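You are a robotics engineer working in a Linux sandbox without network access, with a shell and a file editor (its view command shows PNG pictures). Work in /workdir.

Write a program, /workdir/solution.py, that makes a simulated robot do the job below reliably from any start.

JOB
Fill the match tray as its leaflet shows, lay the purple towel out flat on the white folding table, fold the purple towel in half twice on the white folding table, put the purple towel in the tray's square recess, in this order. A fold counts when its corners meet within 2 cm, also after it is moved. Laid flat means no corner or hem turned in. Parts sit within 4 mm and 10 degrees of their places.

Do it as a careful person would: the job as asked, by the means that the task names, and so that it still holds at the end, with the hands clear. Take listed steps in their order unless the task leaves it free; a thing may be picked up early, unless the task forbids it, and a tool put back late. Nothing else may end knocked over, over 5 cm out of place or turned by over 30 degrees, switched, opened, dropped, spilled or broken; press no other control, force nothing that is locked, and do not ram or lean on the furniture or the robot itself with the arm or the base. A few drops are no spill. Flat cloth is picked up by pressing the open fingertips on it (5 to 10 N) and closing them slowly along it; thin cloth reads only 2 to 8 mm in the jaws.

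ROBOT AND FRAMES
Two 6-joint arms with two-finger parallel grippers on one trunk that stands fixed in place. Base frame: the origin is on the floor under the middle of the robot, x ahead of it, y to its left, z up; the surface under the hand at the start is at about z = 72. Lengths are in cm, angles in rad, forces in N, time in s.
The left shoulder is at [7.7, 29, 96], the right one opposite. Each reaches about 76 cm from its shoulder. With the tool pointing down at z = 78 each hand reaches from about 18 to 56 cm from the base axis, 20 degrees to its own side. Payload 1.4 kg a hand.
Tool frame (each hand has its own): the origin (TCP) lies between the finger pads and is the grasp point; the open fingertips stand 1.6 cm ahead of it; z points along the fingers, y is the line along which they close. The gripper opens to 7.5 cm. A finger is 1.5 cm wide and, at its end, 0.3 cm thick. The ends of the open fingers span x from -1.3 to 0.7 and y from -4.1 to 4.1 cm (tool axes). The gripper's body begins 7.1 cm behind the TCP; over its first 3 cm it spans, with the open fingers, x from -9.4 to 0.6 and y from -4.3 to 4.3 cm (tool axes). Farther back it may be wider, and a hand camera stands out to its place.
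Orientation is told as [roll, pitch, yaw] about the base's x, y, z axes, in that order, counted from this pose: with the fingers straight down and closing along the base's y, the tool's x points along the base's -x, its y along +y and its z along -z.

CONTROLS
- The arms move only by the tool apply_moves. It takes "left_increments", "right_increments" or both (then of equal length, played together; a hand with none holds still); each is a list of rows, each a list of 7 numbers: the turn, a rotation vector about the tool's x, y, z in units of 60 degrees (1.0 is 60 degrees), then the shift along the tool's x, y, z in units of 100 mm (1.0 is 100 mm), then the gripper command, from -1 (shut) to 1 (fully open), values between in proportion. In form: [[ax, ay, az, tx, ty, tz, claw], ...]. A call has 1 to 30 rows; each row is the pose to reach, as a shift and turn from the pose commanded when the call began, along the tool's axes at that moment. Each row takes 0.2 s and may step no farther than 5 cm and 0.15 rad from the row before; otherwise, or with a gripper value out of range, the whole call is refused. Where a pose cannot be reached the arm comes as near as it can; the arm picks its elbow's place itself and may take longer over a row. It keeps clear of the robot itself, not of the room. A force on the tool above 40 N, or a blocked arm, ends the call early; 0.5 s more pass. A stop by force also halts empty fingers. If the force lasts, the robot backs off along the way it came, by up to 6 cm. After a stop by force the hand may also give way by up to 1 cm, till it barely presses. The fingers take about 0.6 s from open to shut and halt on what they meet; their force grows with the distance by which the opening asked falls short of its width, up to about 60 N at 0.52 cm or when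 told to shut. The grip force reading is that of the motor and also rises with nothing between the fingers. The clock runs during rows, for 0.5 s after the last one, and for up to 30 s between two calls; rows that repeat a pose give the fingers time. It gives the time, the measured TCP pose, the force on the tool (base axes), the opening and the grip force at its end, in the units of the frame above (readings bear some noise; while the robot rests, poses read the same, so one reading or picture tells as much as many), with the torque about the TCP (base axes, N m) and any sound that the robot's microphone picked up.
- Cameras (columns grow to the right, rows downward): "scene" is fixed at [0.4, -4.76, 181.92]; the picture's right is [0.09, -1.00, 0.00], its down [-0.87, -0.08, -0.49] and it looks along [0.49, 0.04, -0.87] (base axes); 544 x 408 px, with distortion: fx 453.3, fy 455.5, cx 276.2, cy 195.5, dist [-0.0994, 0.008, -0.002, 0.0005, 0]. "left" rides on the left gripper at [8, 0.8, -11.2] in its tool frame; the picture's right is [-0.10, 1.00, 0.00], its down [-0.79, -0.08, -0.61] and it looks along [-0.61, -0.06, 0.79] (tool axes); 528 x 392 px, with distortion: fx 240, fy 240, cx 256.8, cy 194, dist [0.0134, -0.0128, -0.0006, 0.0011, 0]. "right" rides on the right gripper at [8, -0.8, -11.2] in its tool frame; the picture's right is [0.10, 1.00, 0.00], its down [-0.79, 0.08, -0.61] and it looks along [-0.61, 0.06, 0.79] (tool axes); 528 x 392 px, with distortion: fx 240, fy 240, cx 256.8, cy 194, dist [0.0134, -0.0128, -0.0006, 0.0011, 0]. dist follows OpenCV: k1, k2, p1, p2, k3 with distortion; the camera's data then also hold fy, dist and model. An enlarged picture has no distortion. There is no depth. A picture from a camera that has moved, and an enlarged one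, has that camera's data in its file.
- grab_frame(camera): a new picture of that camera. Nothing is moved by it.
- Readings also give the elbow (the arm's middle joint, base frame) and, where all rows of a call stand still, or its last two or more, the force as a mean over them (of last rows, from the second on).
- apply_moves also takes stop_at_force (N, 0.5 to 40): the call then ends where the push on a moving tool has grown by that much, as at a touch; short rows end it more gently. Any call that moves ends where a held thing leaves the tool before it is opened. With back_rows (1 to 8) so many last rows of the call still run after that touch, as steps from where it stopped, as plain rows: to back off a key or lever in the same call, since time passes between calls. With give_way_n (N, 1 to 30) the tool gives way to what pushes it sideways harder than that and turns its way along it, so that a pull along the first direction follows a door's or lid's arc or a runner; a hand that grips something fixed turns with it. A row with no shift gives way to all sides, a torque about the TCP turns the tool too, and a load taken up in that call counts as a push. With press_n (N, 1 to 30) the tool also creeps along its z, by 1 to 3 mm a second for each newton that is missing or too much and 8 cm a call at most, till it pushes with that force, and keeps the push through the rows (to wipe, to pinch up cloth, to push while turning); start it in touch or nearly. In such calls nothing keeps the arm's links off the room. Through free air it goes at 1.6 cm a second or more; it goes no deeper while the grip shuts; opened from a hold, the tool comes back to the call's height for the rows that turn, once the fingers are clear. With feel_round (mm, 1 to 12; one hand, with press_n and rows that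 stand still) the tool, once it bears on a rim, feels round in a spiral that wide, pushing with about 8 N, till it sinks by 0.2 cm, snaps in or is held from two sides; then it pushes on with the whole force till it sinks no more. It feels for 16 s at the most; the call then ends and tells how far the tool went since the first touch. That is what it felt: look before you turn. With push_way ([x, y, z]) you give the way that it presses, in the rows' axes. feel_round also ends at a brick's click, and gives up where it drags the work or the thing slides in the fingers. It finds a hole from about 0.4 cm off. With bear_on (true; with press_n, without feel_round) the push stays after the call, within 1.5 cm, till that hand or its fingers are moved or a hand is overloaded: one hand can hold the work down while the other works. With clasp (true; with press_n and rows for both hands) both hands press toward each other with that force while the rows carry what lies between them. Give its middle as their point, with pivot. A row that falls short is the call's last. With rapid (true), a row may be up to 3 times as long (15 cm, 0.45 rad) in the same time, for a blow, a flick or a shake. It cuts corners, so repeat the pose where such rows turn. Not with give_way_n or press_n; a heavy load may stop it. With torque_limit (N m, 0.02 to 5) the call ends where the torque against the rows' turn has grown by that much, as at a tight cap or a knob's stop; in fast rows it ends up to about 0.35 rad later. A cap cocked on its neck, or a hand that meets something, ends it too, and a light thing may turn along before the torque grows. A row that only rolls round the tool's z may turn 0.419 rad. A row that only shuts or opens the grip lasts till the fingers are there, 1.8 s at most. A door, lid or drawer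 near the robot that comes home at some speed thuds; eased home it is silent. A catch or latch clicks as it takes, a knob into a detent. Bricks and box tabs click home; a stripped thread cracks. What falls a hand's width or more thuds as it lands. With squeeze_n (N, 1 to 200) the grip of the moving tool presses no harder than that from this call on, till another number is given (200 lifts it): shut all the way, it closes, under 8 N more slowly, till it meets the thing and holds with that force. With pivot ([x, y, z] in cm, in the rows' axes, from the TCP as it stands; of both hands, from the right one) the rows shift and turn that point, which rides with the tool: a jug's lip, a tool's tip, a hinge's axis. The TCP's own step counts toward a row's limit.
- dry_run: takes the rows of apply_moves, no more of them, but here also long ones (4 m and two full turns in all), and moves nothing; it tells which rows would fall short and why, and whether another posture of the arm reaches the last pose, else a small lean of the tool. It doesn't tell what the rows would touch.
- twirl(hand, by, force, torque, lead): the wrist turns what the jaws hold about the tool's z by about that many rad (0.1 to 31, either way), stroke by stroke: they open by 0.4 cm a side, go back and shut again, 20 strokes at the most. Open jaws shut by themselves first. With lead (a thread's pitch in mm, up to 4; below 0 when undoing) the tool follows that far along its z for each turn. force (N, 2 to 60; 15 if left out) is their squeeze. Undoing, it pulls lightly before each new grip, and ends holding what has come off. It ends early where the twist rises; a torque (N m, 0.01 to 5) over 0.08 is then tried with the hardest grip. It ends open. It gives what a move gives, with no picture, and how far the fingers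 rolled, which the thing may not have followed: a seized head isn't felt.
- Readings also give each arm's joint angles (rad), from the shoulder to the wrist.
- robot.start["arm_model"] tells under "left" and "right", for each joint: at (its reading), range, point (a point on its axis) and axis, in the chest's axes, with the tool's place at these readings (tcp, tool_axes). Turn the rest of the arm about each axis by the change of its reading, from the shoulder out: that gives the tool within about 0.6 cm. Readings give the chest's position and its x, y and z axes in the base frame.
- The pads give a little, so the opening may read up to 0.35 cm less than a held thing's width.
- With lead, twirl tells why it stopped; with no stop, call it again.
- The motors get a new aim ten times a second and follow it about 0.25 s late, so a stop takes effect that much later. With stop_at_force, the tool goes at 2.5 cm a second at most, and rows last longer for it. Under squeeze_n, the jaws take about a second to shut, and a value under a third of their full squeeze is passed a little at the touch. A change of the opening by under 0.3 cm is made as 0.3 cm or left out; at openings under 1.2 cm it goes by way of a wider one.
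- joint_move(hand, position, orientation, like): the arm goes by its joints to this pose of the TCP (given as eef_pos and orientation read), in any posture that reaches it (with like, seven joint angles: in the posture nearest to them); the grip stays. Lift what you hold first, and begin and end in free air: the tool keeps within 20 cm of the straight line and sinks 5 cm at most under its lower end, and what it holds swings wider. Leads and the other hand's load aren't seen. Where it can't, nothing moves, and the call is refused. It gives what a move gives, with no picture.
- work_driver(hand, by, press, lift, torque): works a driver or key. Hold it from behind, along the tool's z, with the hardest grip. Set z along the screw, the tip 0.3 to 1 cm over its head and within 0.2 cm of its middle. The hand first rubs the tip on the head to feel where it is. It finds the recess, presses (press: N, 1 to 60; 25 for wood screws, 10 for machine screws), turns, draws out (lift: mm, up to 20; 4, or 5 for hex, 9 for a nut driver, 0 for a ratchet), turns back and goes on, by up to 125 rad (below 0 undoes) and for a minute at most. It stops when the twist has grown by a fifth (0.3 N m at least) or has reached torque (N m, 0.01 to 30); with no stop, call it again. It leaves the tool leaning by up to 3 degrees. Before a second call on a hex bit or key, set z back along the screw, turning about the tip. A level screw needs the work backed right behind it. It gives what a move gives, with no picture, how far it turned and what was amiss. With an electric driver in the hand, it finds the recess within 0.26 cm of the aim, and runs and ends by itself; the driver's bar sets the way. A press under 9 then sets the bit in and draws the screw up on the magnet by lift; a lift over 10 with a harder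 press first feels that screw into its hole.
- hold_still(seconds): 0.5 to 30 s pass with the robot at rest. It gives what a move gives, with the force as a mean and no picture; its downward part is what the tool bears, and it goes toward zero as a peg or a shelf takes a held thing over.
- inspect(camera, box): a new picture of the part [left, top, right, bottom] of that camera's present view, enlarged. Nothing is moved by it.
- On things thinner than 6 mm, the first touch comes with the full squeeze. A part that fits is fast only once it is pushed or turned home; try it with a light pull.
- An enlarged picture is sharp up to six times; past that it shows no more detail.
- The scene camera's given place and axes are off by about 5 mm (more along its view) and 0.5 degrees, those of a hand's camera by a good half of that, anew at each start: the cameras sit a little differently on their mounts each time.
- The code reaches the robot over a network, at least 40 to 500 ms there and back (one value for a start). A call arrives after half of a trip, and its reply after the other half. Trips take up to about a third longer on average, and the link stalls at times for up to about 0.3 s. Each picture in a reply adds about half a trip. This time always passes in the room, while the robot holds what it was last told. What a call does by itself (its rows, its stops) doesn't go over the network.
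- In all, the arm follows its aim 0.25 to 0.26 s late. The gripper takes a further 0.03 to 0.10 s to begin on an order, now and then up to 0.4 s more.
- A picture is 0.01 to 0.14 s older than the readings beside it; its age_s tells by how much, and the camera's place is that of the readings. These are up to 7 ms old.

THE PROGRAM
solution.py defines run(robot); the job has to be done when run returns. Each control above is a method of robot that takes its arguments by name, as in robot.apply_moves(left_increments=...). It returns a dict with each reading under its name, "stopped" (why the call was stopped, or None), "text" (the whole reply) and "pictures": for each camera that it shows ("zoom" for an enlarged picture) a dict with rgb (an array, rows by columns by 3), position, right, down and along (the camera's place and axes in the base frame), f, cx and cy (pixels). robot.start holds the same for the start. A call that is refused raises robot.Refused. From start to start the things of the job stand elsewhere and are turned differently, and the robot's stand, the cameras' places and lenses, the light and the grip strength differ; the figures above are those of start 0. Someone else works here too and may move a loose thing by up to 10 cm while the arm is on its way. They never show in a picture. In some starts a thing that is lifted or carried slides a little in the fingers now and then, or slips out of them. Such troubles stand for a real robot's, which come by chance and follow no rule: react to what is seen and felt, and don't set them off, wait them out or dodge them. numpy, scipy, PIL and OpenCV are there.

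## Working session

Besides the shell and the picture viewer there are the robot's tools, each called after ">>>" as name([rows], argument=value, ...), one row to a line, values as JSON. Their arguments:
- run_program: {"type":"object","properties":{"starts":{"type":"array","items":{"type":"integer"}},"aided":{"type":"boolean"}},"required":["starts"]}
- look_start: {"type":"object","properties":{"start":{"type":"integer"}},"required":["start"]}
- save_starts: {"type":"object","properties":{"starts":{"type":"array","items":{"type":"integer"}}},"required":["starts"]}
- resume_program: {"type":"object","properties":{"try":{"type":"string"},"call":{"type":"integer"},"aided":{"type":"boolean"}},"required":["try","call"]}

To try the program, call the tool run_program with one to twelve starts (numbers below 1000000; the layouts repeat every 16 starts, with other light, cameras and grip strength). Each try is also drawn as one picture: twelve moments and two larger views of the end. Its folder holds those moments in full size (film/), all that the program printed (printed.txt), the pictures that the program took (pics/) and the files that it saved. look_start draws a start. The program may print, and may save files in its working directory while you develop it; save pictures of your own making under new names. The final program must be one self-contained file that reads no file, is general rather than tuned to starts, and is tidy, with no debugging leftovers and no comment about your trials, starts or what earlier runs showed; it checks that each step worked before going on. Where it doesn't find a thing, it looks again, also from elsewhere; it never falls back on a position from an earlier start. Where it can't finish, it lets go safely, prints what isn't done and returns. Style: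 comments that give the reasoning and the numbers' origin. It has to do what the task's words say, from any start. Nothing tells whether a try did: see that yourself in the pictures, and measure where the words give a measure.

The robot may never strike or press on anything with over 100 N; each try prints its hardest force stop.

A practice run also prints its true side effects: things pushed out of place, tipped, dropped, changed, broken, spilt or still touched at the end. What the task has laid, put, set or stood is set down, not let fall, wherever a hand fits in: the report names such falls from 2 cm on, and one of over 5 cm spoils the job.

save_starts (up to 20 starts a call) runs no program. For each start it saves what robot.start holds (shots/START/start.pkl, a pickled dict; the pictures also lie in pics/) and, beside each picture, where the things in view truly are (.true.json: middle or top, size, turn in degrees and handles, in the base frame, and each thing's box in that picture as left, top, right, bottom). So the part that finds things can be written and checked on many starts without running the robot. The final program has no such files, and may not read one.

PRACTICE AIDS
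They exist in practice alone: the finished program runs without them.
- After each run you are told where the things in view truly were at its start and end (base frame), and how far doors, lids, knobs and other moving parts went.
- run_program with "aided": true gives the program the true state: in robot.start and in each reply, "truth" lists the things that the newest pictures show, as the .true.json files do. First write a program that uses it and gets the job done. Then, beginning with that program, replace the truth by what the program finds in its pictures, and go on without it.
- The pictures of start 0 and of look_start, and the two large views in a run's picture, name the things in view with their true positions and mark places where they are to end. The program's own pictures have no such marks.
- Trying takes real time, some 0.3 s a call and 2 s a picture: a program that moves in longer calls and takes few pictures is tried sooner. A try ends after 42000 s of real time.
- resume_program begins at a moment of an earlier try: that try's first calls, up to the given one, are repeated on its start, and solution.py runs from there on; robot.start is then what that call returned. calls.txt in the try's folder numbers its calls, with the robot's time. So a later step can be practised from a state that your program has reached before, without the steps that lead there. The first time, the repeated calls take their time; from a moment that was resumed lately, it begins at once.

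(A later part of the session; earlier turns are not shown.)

```bash
cd /workdir && cat src/50_fill.py
```

```text
# ------------------------------------------------------------------------------------- what stands on the table

# The robot's own shelf, measured in side views, and the 7 mm that the robot keeps from it.
SHELF = np.array([[-9.0, -46.0, 80.8], [16.7, 46.0, 88.9]])
LEAFLET = 28.0      # the leaflet's foot lies this far along the tray from its middle, and it leans away from there


@functools.cache
def gripper_points(arm, opening):
    """Points all over the outside of the fingers, the gripper's body, the wrist and the camera, in the tool's axes."""
    points = []
    for z in np.arange(TIP, FINGER[-1, 0], -0.75):
        low, high, thick = (np.interp(-z, -FINGER[:, 0], FINGER[:, i]) for i in (1, 2, 3))
        points += [(x, sign * (opening / 2 + y), z) for x in np.linspace(low, high, 2 + int((high - low) / 1.5))
                   for y in (0, thick) for sign in (-1, 1)]
    points += itertools.product(np.linspace(-9.4, 0.7, 5), np.linspace(-5, 5, 5), (-6.5, -9.0))
    points += [(-4.4 + 3.6 * d[0], 3.6 * d[1], z) for d in ring(np.zeros(3), 1, 8)[0] for z in (-12, -16, -20)]
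    points += [(x, 0, -11.8) for x in (1, 3, 5)]
    points += itertools.product((7.2, 10.4), np.sign(arm.eye[1]) * 0.8 + np.array([-1.6, 1.6]), (-10.5, -13.7))
    return np.array(points)


def outside_box(points, low, high):
    return np.linalg.norm(np.maximum(np.maximum(low - points, points - high), 0), axis=-1)


class Table:
    """The tray, the parts and the towel, as last seen."""

    def __init__(self, rig, tray):
        self.rig, self.tray, self.first_tray = rig, tray, tray
        self.parts = [Part(name) for name in KINDS]
        self.towel = np.zeros((0, 2))
        self.chart = self.room = None

    def holds(self, place):
        """Whether a place is in front of the robot and of the leaflet, not far from the tray and within reach."""
        u, v, _ = self.first_tray.local(place)
        return (place[0] > 12 and u < LEAFLET and abs(v) < 62
                and min(norm((place - shoulder)[:2]) for shoulder in SHOULDER.values()) < 72)

    def covered(self, view, parts, margin=0.25):
        """Where the robot or one of these parts covers a picture."""
        mask = view.hidden.copy()
        for part in parts:
            if part.centre is not None:
                mask |= hull_mask(view, part.contour(view, part.centre, part.axes), margin)
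        return mask

    def note(self, view):
        """Takes in where a picture shows the parts that are not in the tray yet."""
        corners = self.tray.corners()
        tray = hull_mask(view, np.r_[corners, corners - 1.8 * UP], 0.7)
        for part in sorted(self.parts, key=lambda part: not (part.ball and part.colour)):
            if part.seated:
                continue
            # A sliver of a ball has the colour of the pick or the shaper; wood and felt have those of three parts.
            others = [other for other in self.parts if other is not part and (other.seated or other.ball and other.colour)]
            blocked = self.covered(view, others, 0.5)
            if part.name in ('green chalk', 'timer', 'shaper'):
                blocked |= tray
            for likeness, centre, yaw in sorted(part.sightings(view, blocked), key=lambda seen: -seen[0]):
                if likeness > 0.45 and self.holds(centre) and all(norm(centre - no) > 1.5 for no in part.refuted):
                    same = part.centre is not None and norm(centre - part.centre) < 3
                    if likeness > min(part.likeness - 0.1 * same, 0.7):
                        part.centre, part.axes, part.likeness = centre, rot([0, 0, yaw]), likeness
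                    break

    def overview(self):
        """Parks the arms and takes in the table from the scene camera, with the towel and the bare ground."""
        rig = self.rig
        area = np.array([self.tray.point(u, v, TABLE) for u in (-20, LEAFLET) for v in (10, 52)])
        rig.park(*rig.arms.values(), clear=area)
        whole = rig.look()
        self.chart, self.room = bare_table(whole)
        self.towel = self.chart.xy[::3, ::3][self.chart.draw(whole, purple(whole), TABLE + 1.5)[::3, ::3] > 0.5]
        self.note(rig.look(None, area, 2.0))
        return whole

    def search(self, wanted):
        """Looks from one place after another until all the wanted parts have been seen clearly."""
        def found():
            return all(part.likeness > 0.6 for part in wanted)

        whole = self.overview()
        if not found():
            self.note(whole)
        for u, v in (-9, 25), (10, 25), (-9, 43), (12, 43), (-5, 0), (10, 0), (0, 62):
            views = self.views_of(self.tray.point(u, v, TABLE))
            while not found() and (view := next(views, None)):
                self.note(view)

    @staticmethod
    def lookout(arm, target, distance):
        """The pose, as upright as the arm allows, from which a hand's camera shows a place; or None."""
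        poses = (vantage(arm, target, heading(target - SHOULDER[arm.side]) + turn * DEG, tilt * DEG, distance)
                 for turn in (0, 30, -30) for tilt in (0, 8, 15, 25, 35))
        return next(((p, R) for p, R in poses if arm.slack(p, R) > 0.1 and p[0] > 22 and p[2] > 84
                     and (p + R @ arm.eye)[2] > 94), None)

    def views_of(self, target, distance=34, margin=None):
        """Yields a picture of a place from each hand that can get one, the nearer arm first."""
        for arm in sorted(self.rig.arms.values(), key=lambda arm: norm(target - SHOULDER[arm.side])):
            pose = self.lookout(arm, target, distance)
            if pose:
                self.rig.go(arm, *pose, OPEN)
                yield self.rig.look(arm, margin and [target], margin)

    def clearance(self, points, skip=None, ground=True):
        """How near some points come to the parts (but skip), the shelf, the leaflet and, with ground, tray and table."""
        u, v, z = self.first_tray.local(points).T
        gaps = [outside_box(points, *SHELF), np.maximum(LEAFLET + 0.6 * (z - TABLE) - u, abs(v - 10) - 24)]
        if ground:
            half = np.array([*TRAY_HALF, 0])
            gaps += [z - TABLE - 0.3, outside_box(self.tray.local(points), -half, half + TRAY_TOP * UP)]
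        for part in self.parts:
            if part is not skip and part.centre is not None:
                own = (points - part.centre) @ part.axes
                if part.ball:
                    gaps.append(np.linalg.norm(own, axis=1) - BALL)
                else:
                    beside = np.hypot(own[:, 0], own[:, 1]) - part.half * (1.3 if part.square else 1)
                    gaps.append(np.hypot(np.maximum(beside, 0), np.maximum(abs(own[:, 2]) - part.height / 2, 0)))
        return min(gap.min() for gap in gaps)

    def measure_tray(self, view, carried=(), reaches=(0.6, 0.35, 0.2, 0.12)):
        """Fits the tray in a hand's picture, leaving out what the parts hide. Returns the fitted view, or None."""
        view = copy.copy(view)
        view.hidden = self.covered(view, [part for part in self.parts if part.seated] + list(carried), 0.35)
        fitted, quality = self.tray.fit(view, 0.006, 0.4, reaches)
        return fitted if quality > 0.55 else None

    def update_tray(self, arm, carried=()):
        """Finds the tray again from above, also if it has been moved; the parts in it go along."""
        for attempt in range(3):
            view = self.rig.look(arm)
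            fitted = self.measure_tray(view, carried, (1.0, 0.6, 0.35, 0.2))
            tray = self.tray.as_seen(view, fitted) if fitted else Tray.spot(self.rig.look() if attempt else view, self.tray)
            if tray:
                self.tray = tray
                for part in self.parts:
                    if part.seated:
                        part.centre, part.axes = part.seat(tray), tray.axes
            if fitted:
                return
        raise Trouble('the tray could not be found again')


# ---------------------------------------------------------------------------------------------- filling the tray

TILTS = (-38, -30, -20, -10, 0, 8, 15, 22, 28, 34)    # degrees
LEAN = 14 * DEG     # a part goes into its pocket leaning so, which puts its low edge 4 to 8 mm ahead of the high one
SQUEEZE = 30.0      # N; some ten times a ball's weight, and gentle enough for the chalk's card box


def width_in(part, axes, R):
    """How wide a part is between the jaws."""
    return 2 * part.half * (abs(R[:, 1] @ axes[:, :2]).sum() if part.square else 1)


def jaws_for(part, axes, R):
    """The opening that takes a part in with 8 mm to spare on each side."""
    return min(OPEN, width_in(part, axes, R) + 1.6)


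def hand_for(part, centre, R):
    """Where the TCP must be to hold an upright part or a ball with its middle there."""
    if part.ball:
        return centre - R @ [-0.3, 0, 0.5]
    # The fingertips take the top 1.2 to 2.2 cm only, so that they stay above the tray when the part is down in it.
    depth = min(part.height - 2.05, 1.6)
    return centre + (part.height / 2 - depth) * UP - R @ [0, 0, 1.2]


def hover_for(part, R):
    """The step from a grasp up to where the hand waits and looks, with the fingertips 2 cm over the part."""
    return (6.5 if part.ball else 4.0) * way_up(R)


def best_lean(table, arm, part, seat, R, body):
    """The side toward which a held part can best lean as it enters its pocket, as (room, slack, direction).

    It leans along the jaws, where its place in the hand is least well known; chalk leans onto a corner.
    """
    options, foot = [], at(seat, TRAY_FLOOR)
    for turn in (45, -45, 135, -135) if part.square else (0, 180):
        low = toward(hand_yaw(R) + turn * DEG)
        lean, p = rot(LEAN * np.cross(UP, low)), hand_for(part, seat, R)
        options.append((table.clearance(at(seat, TRAY_TOP - 0.4) + (p + body @ R.T - foot) @ lean.T, part, False),
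                        arm.slack(at(seat, TRAY_TOP) + lean @ (p - foot), lean @ R), low))
    return max(options, key=lambda option: min(option[0], 1.1, 6 * option[1] - 0.1) + 0.3 * R[:, 2] @ option[2])


def attitudes(part, centre, axes, askew):
    """The hand's axes that could hold a part, as (extra cost, tilt, axes). With askew, chalk is taken by its edges too."""
    for turn, tilt in itertools.product(range(0, 360, 15), TILTS):
        R = attitude(heading(axes[:, 0]) + turn * DEG, tilt * DEG)
        if not part.square or turn % 90 == 0:
            yield 0.0, tilt, R
        elif askew:
            yield 1.5, tilt, R
        if part.ball and centre[0] < 26 and tilt in (-20, 0, 15, 28):
            for lean in 15, 27, 39:     # a ball near the shelf is also taken with the hand leaning out
                yield lean / 80, tilt, rot([0, lean * DEG, 0]) @ R


def stances(table, arm, part, centre, axes, seating=False, askew=False):
    """The ways in which an arm can hold a part at a place, as (cost, tilt, axes of the hand), the best first."""
    radial, result = heading(centre - SHOULDER[arm.side]), []
    for cost, tilt, R in attitudes(part, centre, axes, askew):
        p, hover = hand_for(part, centre, R), hover_for(part, R)
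        slack = min(arm.slack(p, R), arm.slack(p + hover, R))
        if slack < 0.04:
            continue
        shape = gripper_points(arm, round(jaws_for(part, axes, R) - 0.7 * seating, 1))
        body = p + shape @ R.T
        room = min(table.clearance(body, part, not seating), table.clearance(np.r_[body + hover / 2, body + hover], part))
        if seating and not part.ball:
            room, slack = map(min, (room, slack), best_lean(table, arm, part, centre, R, shape))
        if room < 0.25 or slack < 0.04:
            continue
        sight = np.linspace(centre, p + R @ arm.eye + (0 if seating else hover), 12)[2:]
        towel = np.linalg.norm(table.towel[:, None] - body[shape[:, 2] > 0, :2], axis=-1).min(initial=9)
        result.append((cost + 0.035 * abs(tilt - 10) + 0.08 * seating * max(0, tilt - 20) + 0.25 * abs(wrap(heading(-R[:, 0]) - radial))
                       + 4 * max(0, 0.3 - slack) + 2 * max(0, 1.1 - room) + 0.4 * max(0, 2.5 - towel)
                       + 0.6 * max(0, 1.3 - table.clearance(sight, part, False)), tilt, R))
    return sorted(result, key=lambda stance: stance[0])


def best_move(table, part, start, goal, seating):
    """The cheapest way to carry a part from start to goal, each (middle, axes).

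    An upright part must keep its lean in the jaws, so the hand needs the same tilt at both ends.
    Returns (cost, arm, axes of the hand at the start, axes of the hand at the goal), or None.
    """
    options = []
    for arm in table.rig.arms.values():
        puts = stances(table, arm, part, *goal, seating)
        takes = stances(table, arm, part, *start, askew=not seating) if puts else []
        for tilt in TILTS:
            take = next((stance for stance in takes if stance[1] == tilt), None)
            put = next((stance for stance in puts if part.ball or stance[1] == tilt), None)
            if take and put:
                options.append((take[0] + put[0], arm, take[2], put[2]))
    return min(options, key=lambda option: option[0], default=None)


def plan(table, part):
    """How to take a part to its seat, or else to a free place from which that can be done.

    Returns (cost, arm, axes of the hand at the start, axes of the hand at the goal, the free place or None), or None.
    """
    start, seat = (part.centre, part.axes), (part.seat(table.tray), table.tray.axes)
    direct = best_move(table, part, start, seat, True)
    options = [(*direct, None)] if direct else []
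    if direct and (direct[0] < 3.5 or part.ball):
        return options[0]
    places = [at(xy, TABLE + part.height / 2) for xy in table.chart.xy[::6, ::6][table.room[::6, ::6] > 3.5]]
    places = [place for place in places if table.holds(place) and place[0] > 27 and table.tray.local(place)[1] > 15
              and table.clearance(place[None], part, False) > 5]
    places.sort(key=lambda place: max(norm(place - seat[0]), norm(place - part.centre)) + place[0] / 2)
    for place in places[:24:4]:
        goal = place, rot([0, 0, heading(place - SHOULDER['right'])])
        first = best_move(table, part, start, goal, False)
        onward = first and best_move(table, part, goal, seat, True)
        if onward:
            options.append((first[0] + onward[0] + 1, *first[1:], place))
        if len(options) >= 3:
            break
    return min(options, key=lambda option: option[0], default=None)


def close_look(table, arm, part):
    """Measures a part twice from the hand that hovers over it. Returns whether it lies still, where it was expected."""
    def fit(view, guess):
        level = TABLE + part.height / 2
        centre, axes, quality = part.fit(view, at(guess, level), part.axes, [1, 1, 0.4 if part.ball else 0.25],
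                                         [0, 0, 0.3 * part.square], (0.9, 0.5, 0.25, 0.12))
        # A ball may lie 7 mm higher, on its rest. The others' height is better known than their size tells it.
        return centre if part.ball else view.on_plane(view.project(centre), level), axes, quality

    expected, part.likeness = part.centre, 0.0
    whole = table.rig.look(arm)
    table.note(whole)
    if norm((part.centre - expected)[:2]) > 1.8:
        return False
    first = fit(whole, part.centre)[0]
    centre, axes, quality = fit(table.rig.look(arm, [first], part.height / 2 + 2.0), first)
    if quality < (0.25 if part.likeness > 0.45 else 0.5):
        part.refuted.append(expected)
        part.centre, part.likeness = None, 0.0
        return False
    part.centre, part.axes, part.likeness = centre, axes, 0.9
    return norm((centre - first)[:2]) < 0.8


def take_part(table, arm, part, R):
    """Picks a part up. Returns its pose in the tool's axes, or None if it has to be looked for again."""
    rig, hover, opening, before = table.rig, hover_for(part, R), jaws_for(part, part.axes, R), part.axes
    if rig.go(arm, hand_for(part, part.centre, R) + hover, R, opening) or not close_look(table, arm, part):
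        return None
    if part.square:
        turn = wrap(heading(part.axes[:, 0]) - heading(before[:, 0]), math.pi / 2)
        if abs(turn) > 12 * DEG:
            return None
        R = rot([0, 0, turn]) @ R
    p = hand_for(part, part.centre, R)
    if rig.move({arm: arm.path((p + 0.7 * hover, R), (p, R), step=1.3, rows=2)}):
        return None
    rig.settle(arm, p, R)
    p, R, _ = arm.pose
    hold = (part.centre - p) @ R * [1, 0, 1], R.T @ part.axes
    rig.grip({arm: 0.0}, 2, squeeze_n=SQUEEZE)
    if not holding(arm, part) or rig.move({arm: arm.path((p + 0.4 * hover, R), step=1.0)}) or not holding(arm, part):
        let_go(rig, arm, opening, hover)
        return None
    return hold


def holding(arm, part):
    """Whether the jaws are as far apart as the part is wide; the pads give by up to 3.5 mm."""
    return 2 * part.half - 0.5 < arm.gap < 2 * part.half * (1.42 if part.square else 1) + 0.3


def let_go(rig, arm, opening, step):
    rig.grip({arm: opening})
    p, R, _ = arm.pose
    rig.move({arm: arm.path((p + step, R), step=1.6)})
    rig.renew(arm)


def upright(part, hold, R, axes):
    """The tool's axes, turned a little so that the held part stands upright and, if square, square to these axes."""
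    if part.ball:
        return R
    R = rot(np.cross(R @ hold[1][:, 2], UP)) @ R
    if part.square:
        R = rot([0, 0, wrap(heading(axes[:, 0]) - heading(R @ hold[1][:, 0]), math.pi / 2)]) @ R
    return R


def sight_seat(table, arm, part, hold):
    """Where a held part's pocket is, as this hand sees it in one enlarged picture: its mouth and its axes."""
    mouth = at(part.seat(table.tray), TRAY_TOP)
    p, R, _ = arm.pose
    part.centre, part.axes = p + R @ hold[0], R @ hold[1]
    view = table.rig.look(arm, [mouth, part.centre], 5.0)
    fitted = table.measure_tray(view, [part]) or view
    # The part too was placed by where its ray met a level plane, so an error in the hand's height cancels.
    return view.on_plane(fitted.project(mouth), TRAY_TOP), view.R @ fitted.R.T @ table.tray.axes


def seat_ball(table, arm, part, hold, R):
    """Lowers a ball into its hole, where it has 2 cm of room and centres itself. Returns whether it got there."""
    p = part.seat(table.tray) - R @ hold[0]
    return not table.rig.move({arm: arm.path((p + 2 * UP, R), step=2.0) + glide((p + 2 * UP, R, 0), (p, R, 0), 0.5)})


def seat_in_pocket(table, arm, part, hold, R, miss):
    """Puts a held part into its pocket; miss (cm) shifts the first touch. Returns whether it reached the floor.

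    A pocket is only 1 mm wider on each side, less than the joints' friction lets the arm aim. So the part leans, dips
    its low edge in well clear of the wall, is pushed against that wall, which lines it up, and is righted as it sinks.
    The pushes are 2 to 4 N: more than the joints' friction, less than what would slide the tray.
    """
    rig = table.rig
    mouth, axes = at(part.seat(table.tray), TRAY_TOP), table.tray.axes
    low = best_lean(table, arm, part, part.seat(table.tray), R, gripper_points(arm, arm.gap + 0.9))[2]
    aside, foot = np.cross(UP, low), hold[0] - part.height / 2 * hold[1][:, 2]
    start = (miss[0] - 0.65) * low + miss[1] * aside

    def pose(place, lean):
        """The tool's pose with the middle of the part's foot at that place."""
        leaning = rot(lean * aside) @ upright(part, hold, R, axes)
        return place - leaning @ foot, leaning

    def where():
        return arm.pose[0] + arm.pose[1] @ foot

    def push(step, lean, *forces):
        """Moves the foot on by a step, if nothing holds it, with these forces (toward the low side, aside, down)."""
        goal = pose(where() + step, lean)
        rig.move({arm: arm.path(*[arm.pushing(*goal, np.array([low, aside, -UP]).T @ force) for force in forces],
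                                step=0.6, rows=2)}, touching=True)
        return where()[2] - TRAY_TOP

    if rig.move({arm: arm.path(pose(mouth + start + 1.5 * UP, LEAN), step=1.6, rows=2)}):
        return False
    mouth, axes = sight_seat(table, arm, part, hold)
    rig.move({arm: arm.path(pose(mouth + start + 0.8 * UP, LEAN), pose(mouth + start + 0.1 * UP, LEAN), step=0.4, rows=2)},
             touching=True)
    touch = where()[2] - TRAY_TOP
    for _ in range(3):
        before, touch = touch, push(-0.1 * UP, LEAN, (0, 0, 1.5))
        if touch > before - 0.2:
            break
    push(0.5 * low, LEAN, (1.0, 0, 2.5), (2.5, 0, 2.5))
    if (where() - mouth) @ low < 0:     # friction has held it short of the wall
        push(0.3 * low, LEAN, (3.5, 0, 1.5))
    push(0.2 * low, LEAN, (2.5, 2, 2.5), (2.5, -2, 2.5), (2.5, 0, 2.5))
    if norm((where() - mouth)[:2]) > 1.1:
        return False
    height = push(-0.3 * UP, 0.0, (1.5, 0, 3))
    for _ in range(3):
        before = height
        if height > TRAY_FLOOR - TRAY_TOP + 0.15:
            height = push(-0.2 * UP, 0.0, (0, 2, 3.5), (-2, 0, 3.5), (0, -2, 3.5), (2, 0, 3.5), (0, 0, 4))
        if height > before - 0.15:
            break
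    # The floor is 1.4 cm under the rim. A part that has slid in the jaws still shows that drop after its first touch.
    seated = height < -0.8 or height < touch - 1.05
    if seated:
        push(0 * UP, 0.0, (0, 0, 1))
    return seated


def check_seated(table, view, part):
    """Whether a picture shows a part in its seat. A pocket leaves no choice of place, so it only has to be still there."""
    part.centre, part.axes = part.seat(table.tray), table.tray.axes
    fitted = table.measure_tray(view, [part]) or view
    if part.ball:
        fitted.hidden = view.hidden
        centre, _, quality = part.fit(fitted, part.centre, part.axes, [0.5, 0.5, 0.05], [0, 0, 0], (0.5, 0.3, 0.15))
        part.seated = quality > 0.35 and norm((centre - part.centre)[:2]) < 0.6
    else:
        top = ring(at(part.centre, TRAY_FLOOR + part.height), 0.7 * part.half, 12)[0]
        part.seated = sample(part.tint(view), fitted.project(top)).mean() > 0.5
    return part.seated


def set_down(table, arm, part, hold, centre, R):
    """Stands a held part on the table."""
    rig = table.rig
    R = upright(part, hold, R, R @ hold[1])
    p = centre - R @ hold[0]
    rig.go(arm, p + 2 * UP, R)
    rig.move({arm: arm.path((p - 0.1 * UP, R), step=0.5)}, touching=True)
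    part.centre, part.axes = arm.pose[0] + arm.pose[1] @ hold[0], rot([0, 0, heading(R @ hold[1][:, 0])])
    let_go(rig, arm, min(OPEN, arm.gap + 1.4), hover_for(part, R))


def fetch(table, part):
    """One attempt to bring a part nearer to its seat. Returns False if there is none to make."""
    for _ in range(2):
        if part.centre is None:
            table.search([part])
        if part.centre is None:
            part.refuted.clear()
    move = part.centre is not None and plan(table, part)
    if move:
        carry_part(table, part, *move[1:])
    return bool(move)


def carry_part(table, part, arm, R_take, R_put, place):
    """Picks a part up and seats it or, given a place, stands it there. One that won't go in is put back."""
    rig = table.rig
    hold = take_part(table, arm, part, R_take)
    if hold is None:
        return
    if place is not None:
        set_down(table, arm, part, hold, place, R_put)
        return
    origin = part.centre
    for miss in (0, 0), (-0.5, 0.25), (0.45, -0.25), (0, 0):
        rig.go(arm, at(hand_for(part, part.seat(table.tray), R_put), 85.0), R_put)
        if not holding(arm, part):
            part.centre, part.likeness = None, 0.0
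            return
        p, R, _ = arm.pose
        part.centre, part.axes = p + R @ hold[0], R @ hold[1]
        table.update_tray(arm, [part])
        if seat_ball(table, arm, part, hold, R_put) if part.ball else seat_in_pocket(table, arm, part, hold, R_put, miss):
            let_go(rig, arm, min(OPEN, arm.gap + 1.0), 1.2 * hover_for(part, R_put))
            seat = part.seat(table.tray)
            views = itertools.chain([rig.look(arm, [seat], 6.0)], table.views_of(seat, 30, 12))
            if not any(check_seated(table, view, part) for view in views):
                part.centre, part.likeness = None, 0.0
            return
    set_down(table, arm, part, hold, origin, R_take)


def fill_tray(table):
    """Goes through the leaflet's steps. Within a step, a part that its neighbour shuts in waits for that neighbour."""
    table.search(table.parts)
    for step in table.parts[:3], table.parts[3:5], table.parts[5:]:
        for _ in range(5 * len(step)):
            if not any(fetch(table, part) for part in step if not part.seated):
                break
        for part in step:
            if not part.seated:
                raise Trouble(f'the {part.name} is not in its place')
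```

```bash
cd /workdir && cat src/60_outline.py
```

```text
# ---------------------------------------------------------------------------------------------- seeing the towel

TOWEL, LAYER = 25.8, 0.55   # the towel's side and thickness, measured in pictures


def cross(a, b):
    return a[..., 0] * b[..., 1] - a[..., 1] * b[..., 0]


def line_through(points):
    """The best line through points in the plane: its middle, its way from first to last, and their scatter about it."""
    middle = points.mean(0)
    _, spread, axes = np.linalg.svd(points - middle, full_matrices=False)
    return middle, axes[0] * np.sign(axes[0] @ (points[-1] - points[0])), spread[1] / math.sqrt(len(points))


def square_about(middle, half, yaw=0.0, count=2):
    """A grid of count by count points that fills a level square."""
    shares = np.linspace(-half, half, count)
    return middle + np.array([(x, y, 0) for x in shares for y in shares]) @ rot([0, 0, yaw]).T


def towel_middle(view):
    """The middle of the largest purple patch in a picture, as a list of one point or of none."""
    chart = Chart((10, -70), (85, 80), 0.5)
    mask = (chart.draw(view, purple(view), TABLE + 1.0) > 0.5).astype(np.uint8)
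    blobs = cv2.findContours(mask, cv2.RETR_EXTERNAL, cv2.CHAIN_APPROX_SIMPLE)[0]
    area, middle = max(map(hull_area, blobs), key=lambda blob: blob[0], default=(0, None))
    return [at(chart.places(middle), TABLE)] if area * chart.cell ** 2 > 25 else []


class Outline:
    """The towel's footprint around middle: points 1 mm apart, counter-clockwise, and which of them are in plain sight."""

    def __init__(self, views, middle, half, layers=1):
        chart, self.ground, self.layers = Chart(middle - half, middle + half, 0.07), middle[2], layers
        cloth = unseen = 1.0
        # A place lies under the cloth if its foot and its top look purple in every picture that shows them.
        # That leaves out the cloth's sides, and much of what a heap hides behind itself.
        levels = self.ground + 0.05, self.ground + layers * LAYER
        for view in views:
            tint, hidden = purple(view), cv2.dilate(view.hidden, np.ones((5, 5), np.uint8)).astype(np.float32)
            blind = np.maximum(*(chart.draw(view, hidden, z, 1.0) for z in levels))
            cloth = np.minimum(cloth, np.maximum(blind, np.minimum(*(chart.draw(view, tint, z) for z in levels))))
            unseen = np.minimum(unseen, blind)
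        unseen[[0, -1]] = unseen[:, [0, -1]] = 1
        mask = ((cloth > 0.5) & (unseen < 0.5)).astype(np.uint8)
        contours = cv2.findContours(mask, cv2.RETR_EXTERNAL, cv2.CHAIN_APPROX_NONE)[0]
        contour = max(contours, key=cv2.contourArea, default=np.zeros((1, 1, 2), np.int32))
        rough = gaussian_filter1d(chart.places(contour[:, 0]), 1.0, axis=0, mode='wrap')
        way = np.r_[0, np.linalg.norm(np.diff(rough, axis=0), axis=1).cumsum()]
        self.points = np.array([np.interp(np.arange(0, way[-1] + 0.05, 0.1), way, k) for k in rough.T]).T
        self.seen = sample(cv2.dilate(unseen, np.ones((5, 5), np.uint8)), chart.pixels(self.points)) == 0
        self.area, self.middle = cv2.contourArea(contour) * chart.cell ** 2, at(self.points.mean(0), self.ground)
        tangents = np.roll(self.points, -3, 0) - np.roll(self.points, 3, 0)
        self.normals = tangents[:, ::-1] * [1, -1] / np.maximum(np.linalg.norm(tangents, axis=1, keepdims=True), 1e-6)

    def rim(self, point, outward):
        """How far beyond a point lies the edge that faces outward; None if none is seen within 2.5 cm."""
        offsets = self.points - point[:2]
        beyond = offsets @ outward[:2]
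        near = self.seen & (abs(cross(offsets, outward)) < 0.6) & (abs(beyond) < 2.5) & (self.normals @ outward[:2] > 0.7)
        return float(np.median(beyond[near])) if near.sum() > 3 else None

    def locate(self, point, sides):
        """Finds a corner or a place on a hem again near where it is expected, given which ways its edges face; or None."""
        for back in 3.0, 1.4:
            steps = []
            for side in sides:
                steps.append(self.rim(point - back * (sum(sides) - side), side))
                point = point + (steps[-1] or 0.0) * side
        return None if None in steps else point

    def oblong(self):
        """The corners of the straight-sided figure that the towel makes, counter-clockwise; None if it makes none.

        A corner that is turned in by 2 cm each way leaves the figure's corner 1.4 cm outside the cloth.
        """
        if self.area < 80:
            return None
        box = cv2.boxPoints(cv2.minAreaRect(self.points.astype(np.float32))).astype(float)
        box = box[::int(np.sign(cross(box[1] - box[0], box[2] - box[1])))]
        lines = []
        for a, b in zip(box, np.roll(box, -1, 0)):
            share = (self.points - a) @ (b - a) / norm(b - a) ** 2
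            own = self.seen & (abs(share - 0.5) < 0.42) & (cross(self.normals, unit(b - a)) > 0.7)
            if own.sum() < 3 * norm(b - a):
                return None
            lines.append(line_through(self.points[own]))
        corners = np.array([a + u * cross(b - a, v) / cross(u, v)
                            for (a, u, _), (b, v, _) in zip(lines, lines[1:] + lines[:1])])
        self.missing = np.linalg.norm(self.points[:, None] - corners, axis=-1).min(0).max()
        self.wavy = max(line[2] for line in lines)
        # In a stack each layer has its own corners, which makes the figure less neat.
        neat = self.missing < 0.95 + 0.2 * self.layers and self.wavy < 0.33 + 0.07 * self.layers
        return np.c_[corners, np.full(4, self.ground)] if neat else None

    def tips(self):
        """Where the outline comes to a point, as {index: (likeness to one of the towel's corners, place, sides)}.

        Folds make such points too, but theirs are rounded, or are not square.
        """
        points, count, found = self.points, len(self.points), {}
        before, after = (np.roll(points, k, 0) - points for k in (9, -9))
        angle = np.arctan2(cross(after, before), (after * before).sum(1)) % (2 * math.pi)
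        for i in np.flatnonzero((angle == minimum_filter1d(angle, 25, mode='wrap')) & (angle < 150 * DEG)):
            legs = [(i + sign * np.arange(3, 17)) % count for sign in (1, -1)]
            if self.seen[np.r_[i, legs[0][:8], legs[1][:8]]].all():
                (a, u, bent_a), (b, v, bent_b) = (line_through(points[leg]) for leg in legs)
                blunt = norm(a + u * cross(b - a, v) / max(cross(u, v), 0.2) - points[i])
                askew = math.asin(np.clip(u @ v, -1, 1))
                likeness = math.exp(-(askew / (18 * DEG)) ** 2 - (blunt / 0.25) ** 2 - ((bent_a + bent_b) / 0.06) ** 2)
                found[i] = likeness, at(points[i], self.ground), [toward(heading(-u - v) + k * math.pi / 4) for k in (1, -1)]
        return found

    def hem(self, start, sense):
        """For how many points the outline runs straight from one of them, forward (sense 1) or backward (-1)."""
        run = self.points[(start + sense * np.arange(round(10 * TOWEL) + 15)) % len(self.points)] - self.points[start]
        # A hem that lies flat bows by 3 percent at most.
        return next((n - 5 for n in range(30, len(run), 5)
                     if abs(cross(run[:n], unit(run[n]))).max() > 0.3 + 0.002 * n), len(run))
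```

```bash
cd /workdir && cat tmp/ed.py; cat tmp/lib.py; cat tmp/sq.py; cat tmp/fo.py; cat tmp/oc.py; cat tmp/sv.py; cat tmp/mock.py
```

```text
def sub(path,old,new,count=1):
    path='/workdir/src/'+path;s=open(path).read()
    assert old in s,(path,old[:60])
    open(path,'w').write(s.replace(old,new) if count==0 else s.replace(old,new,count))
def between(path,a,b,new):
    path='/workdir/src/'+path;s=open(path).read();i=s.index(a);j=s.index(b,i) if b else len(s)
    open(path,'w').write(s[:i]+new+s[j:])
B,R,T,P,F,C,M,DV='10_base.py','20_rig.py','30_tray.py','40_parts.py','50_fill.py','60_cloth.py','90_main.py','dev2.py'
import glob,pickle,json,time,sys
for f in sorted(glob.glob('/workdir/src/[1-8]0_*.py')): exec(compile(open(f).read(),f,'exec'))
np.set_printoptions(precision=2,suppress=True,linewidth=190)
def truth(s): return {t['name']:t for t in json.load(open(f'/workdir/shots/{s}/pics/000_scene.true.json'))['things']}
class Fake:
    def __init__(s,start): s.start=start
def rig_of(s): return Rig(Fake(pickle.load(open(f'/workdir/shots/{s}/start.pkl','rb'))))
def u8(v): return np.clip(v.rgb[:,:,::-1]*220,0,255).astype('u1').copy()
def sheet(ims,n,w=None,out='/workdir/tmp/a.png'):
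    w=w or min(544,1632//n);h=w*3//4
    ims=[cv2.resize(i,(w,h),interpolation=cv2.INTER_AREA) for i in ims]
    while len(ims)%n: ims.append(ims[0]*0)
    cv2.imwrite(out,np.vstack([np.hstack(ims[i:i+n]) for i in range(0,len(ims),n)]))
NAMES={'white ball':'white match ball','red ball':'red match ball','yellow ball':'yellow match ball','blue chalk':'blue match chalk','green chalk':'green match chalk','timer':'sand shot timer','pick':'capped tip pick','shaper':'round tip shaper'}
def rundir(r,s): return '/workdir/runs/%03d_start%d'%(r,s)
def load(r,s,n):
    d=pickle.load(open(rundir(r,s)+'/v/%03d.pkl'%n,'rb'));v=View.__new__(View);v.__dict__=d
    v.rgb=cv2.imdecode(d['png'],1).astype('f4')/d['white'];v.hidden=cv2.imdecode(d['hid'],0)
    v.smooth=cv2.GaussianBlur(v.rgb,(0,0),.7);v.hsv=cv2.cvtColor(v.smooth,cv2.COLOR_RGB2HSV);v.n=n
    return v
def views(r,s): return (load(r,s,n) for n in range(len(glob.glob(rundir(r,s)+'/v/*.pkl'))))
def show(v,hid=False,label=None):
    im=u8(v)
    if hid: cv2.drawContours(im,cv2.findContours(v.hidden,cv2.RETR_LIST,cv2.CHAIN_APPROX_SIMPLE)[0],-1,(255,255,0),1)
    cv2.putText(im,label or f'{v.n} {v.tag}',(4,22),0,.8,(0,255,255),2);return im
def dots(im,px,col=(0,255,0),r=1):
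    for p in np.reshape(px,(-1,2)):
        if np.isfinite(p).all() and abs(p).max()<5000: cv2.circle(im,(int(round(p[0])),int(round(p[1]))),r,col,-1)
    return im
import sys,re
run=sys.argv[1]
for s in sys.argv[2:]:
    L=open(f'runs/{run}_start{s}/dev.txt').read().split('\n');out=[];on=False
    for i,l in enumerate(L):
        if 'find_site' in l: on=True;out.append(re.sub(r'\s+',' ',l.split('find_site')[1]))
        if not on: continue
        if '] see ' in l and 'RAISED' not in l: out.append('| p%s %s'%(re.search(r'p(\d+)\]',l).group(1),L[i+1].split('open')[1].split('top')[0].strip()))
        elif 'plan_spread' in l and 'cost' in l: out.append('h'+''.join(re.findall(r'\((\d), array',l)))
        elif ' pinch [' in l: out.append('g'+'/'.join(re.findall(r"'gap', ([\d.]+)",l)))
        elif 'found_by' in l and 'None' in l: out.append('NF')
        elif 'PLAY STOP' in l: out.append('STOP(%s)'%l.split('PLAY STOP')[1][1:11])
        elif '] fold True' in l: out.append('FOLD')
        elif 'follow RAISED' in l: out.append('X')
        elif 'stowed' in l: out.append('STOWED'+l.split('stowed')[1][:6]+l[l.find('maxH'):][:10])
    print(s,' '.join(out))
# fo.py RUN starts: corner offsets after each fold / stow, in the towel's axes (ahead,left), relative to the bottom near-right corner
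import sys,re,numpy as np
np.set_printoptions(precision=1,suppress=True,linewidth=200,floatmode='fixed',sign=' ')
for s in sys.argv[2:]:
    L=open(f'/workdir/runs/{sys.argv[1]}_start{s}/dev.txt').read().split('\n');last=None;n=0;pend=False
    for i,l in enumerate(L):
        if '] fold True' in l: pend=True;n+=1
        if 'TRUE open' in l or 'CORNERS' in l:
            o=np.array(eval(re.search(r'(\[\[.*\]\])',l)[1]));op=float(l.split('open')[1].split()[0])
            if op>0.93:
                m=o.mean(0);e=[o[1]-o[0],o[2]-o[1]];a=max([k*x for x in e for k in(1,-1)],key=lambda x:x[0]);a=a/np.linalg.norm(a);lf=np.cross([0,0,1],a);A=np.array([a,lf,[0,0,1]])
                idx={(i,j):int((o@(i*a+j*lf)).argmax()) for i in(1,-1) for j in(1,-1)};order=[idx[-1,-1],idx[1,-1],idx[1,1],idx[-1,1]];n=0;o0=o
            elif pend or 'CORNERS' in l:
                p=(o[order]-[0,0,72.3])@A.T
                if n==1: print(s,'fold1 R',p[1]-p[0],'L',p[2]-p[3],'moved',((o-o0)[order]@A.T)[[0,3],:2].ravel())
                else: print(s,'  fold2' if pend else '  later',*(q-p[0]*[1,1,0] for q in p),'max %.2f'%max(np.hypot(*(x-y)[:2]) for x in p for y in p))
            pend=False
exec(open('/workdir/tmp/lib.py').read())
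ims=[]
for r,s,n in eval(sys.argv[1]):
    v=load(r,s,n);im=show(v,label=f'{s}/{n} {v.tag}')
    t=v.truth['purple towel']
    for i,c in enumerate(t['own_corners']):
        p=v.project(np.array(c));dots(im,p,(0,255,0),3)
        if abs(p).max()<2000: cv2.putText(im,str(i+1),(int(p[0])+5,int(p[1])),0,.8,(0,0,255),2)
    ims.append(im)
sheet(ims,int(sys.argv[2]))
# sv.py RUN START "[idx]" ncols [h]
exec(open('/workdir/tmp/lib.py').read())
r,s=int(sys.argv[1]),int(sys.argv[2]);N=len(glob.glob(rundir(r,s)+'/v/*.pkl'))
sheet([show(load(r,s,i%N),len(sys.argv)>5) for i in eval(sys.argv[3]) if i<N],int(sys.argv[4]))
# kinematic dry run of the cloth stages on every layout: mock.py "[starts]" [noise]
exec(open('/workdir/tmp/lib.py').read())
class M: stage='';worst={}
def gap2(poses):
    clouds=[]
    for arm,(p,R) in poses.items():
        j=arm.skeleton(arm.joints(p,R)[0])[0];clouds.append(np.r_[np.linspace(j[1],j[2],6),j[3:4],p+gripper_points(arm,3.0)@R.T])
    r=np.where(np.arange(len(clouds[0]))<7,5.0,0.0);return (cdist(*clouds)-r-r[:,None]).min()
def play(self,tracks,touching,options):
    n=len(next(iter(tracks.values())))
    for i in range(n):
        poses={a:a.pose[:2] for a in self.arms.values()};w=M.worst.setdefault(M.stage,[9,9,9])
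        for arm,t in tracks.items():
            q,st=solve(arm.side,*t[i][:2]);p,R=arm.pose_at(q);w[0]=min(w[0],(q-LIMITS[:,0]).min(),(LIMITS[:,1]-q).min())
            w[1]=min(w[1],M.table.clearance(p+gripper_points(arm,3.0)@R.T,None,False));poses[arm]=p,R
        if norm(np.subtract(*[x[0] for x in poses.values()]))<45: w[2]=min(w[2],gap2(poses))
    for arm,t in tracks.items():
        arm.command,arm.opening=t[-1][:2],t[-1][2];arm.read=solve(arm.side,*arm.command)[0];arm.gap=max(.4,arm.opening)
Rig.play=play;Rig.renew=lambda s,a:None;Rig.look=lambda s,*a,**k:s.scene;Arm.pushing=lambda s,p,R,f:(p,R)
def bare_table(*v,**k):
    chart=Chart((10,-70),(75,80),.5);P=np.dstack([chart.xy,chart.xy[...,0]*0+72]).reshape(-1,3);u,w,_=M.table.tray.local(P).T
    k=M.T['black ball rest'];L=(P-k['centre'])@rot([0,0,k['yaw']*DEG])
    bare=(u>-20)&(u<27)&(w>11)&(w<75)&~((abs(L[:,0])<3.5)&(abs(L[:,1])<12))&(P[:,0]>19)
    return chart,cv2.distanceTransform(np.pad(bare.reshape(chart.xy.shape[:2]),1).astype('u1'),cv2.DIST_L2,5)[1:-1,1:-1]*.5
Grasp.found_by=lambda s,*a:s
Table.update_tray=lambda *a:None
def att(R): return round(hand_yaw(R)/DEG),round(math.asin(-R[2,0])/DEG)
_p=pinch;_r=release
def pinch(rig,g,ax): M.info.append(M.stage+' '+str([att(R) for R in ax.values()]).replace(' ',''));return _p(rig,g,ax)
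def release(rig,g,ax): M.info.append('>'+str([att(R) for R in ax.values()]).replace(' ',''));return _r(rig,g,ax)
def setup(s):
    rig=rig_of(s);M.T=T=truth(s);t=T['wooden match tray'];tray=Tray(*t['centre'][:2],(t['yaw']+90)*DEG)
    M.table=table=Table(rig,tray);M.worst={};M.info=[]
    for a in rig.arms.values(): a.band*=0
    for p in table.parts: p.centre,p.axes,p.seated=p.seat(tray),tray.axes,True
    M.stage='site';return Towel(table)
if __name__=='__main__':
  rs=np.random.RandomState(1);noise=float(sys.argv[2]) if len(sys.argv)>2 else 0
  for s in eval(sys.argv[1]):
    t0=time.time();tw=setup(s);rig=tw.rig;S=tw.site;tray=tw.table.tray;out=[]
    if noise: S=Figure.upright(S.middle+np.r_[rs.randn(2)*noise,0],TOWEL/2,heading(S.ahead)+rs.randn()*3*DEG*noise)
    try:
        for i in 1,-1:
            M.stage='spread%d'%i;tw.middle=S.middle;tw.spread([(1,0,[S.grasp(i,1),S.grasp(i,-1)])]);rig.park(*tw.hands)
        M.stage='fold1';tw.folds=0;out.append(tw.fold(S))
        c=S.corners;mid={j:(c[1,j]+c[-1,j])/2 for j in(1,-1)};H=Figure(np.array([c[-1,-1],mid[-1],mid[1],c[-1,1]]))
        rig.park(*tw.hands);M.stage='fold2';tw.folds=1;out.append(tw.fold(H))
        Q=Figure(np.array([c[-1,-1],mid[-1],S.middle,(c[-1,-1]+c[-1,1])/2]));rig.park(*tw.hands);M.stage='stow';tw.stow(Q)
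    except (Trouble,Mishap) as e: out.append(repr(e))
    print(s,'tray',tray.centre[:2],'site',S.middle[:2],round(heading(S.ahead)/DEG),out,'%.0fs'%(time.time()-t0),' '.join(M.info))
    print('      ',{k:np.round(w,2).tolist() for k,w in M.worst.items() if k!='site'})
```

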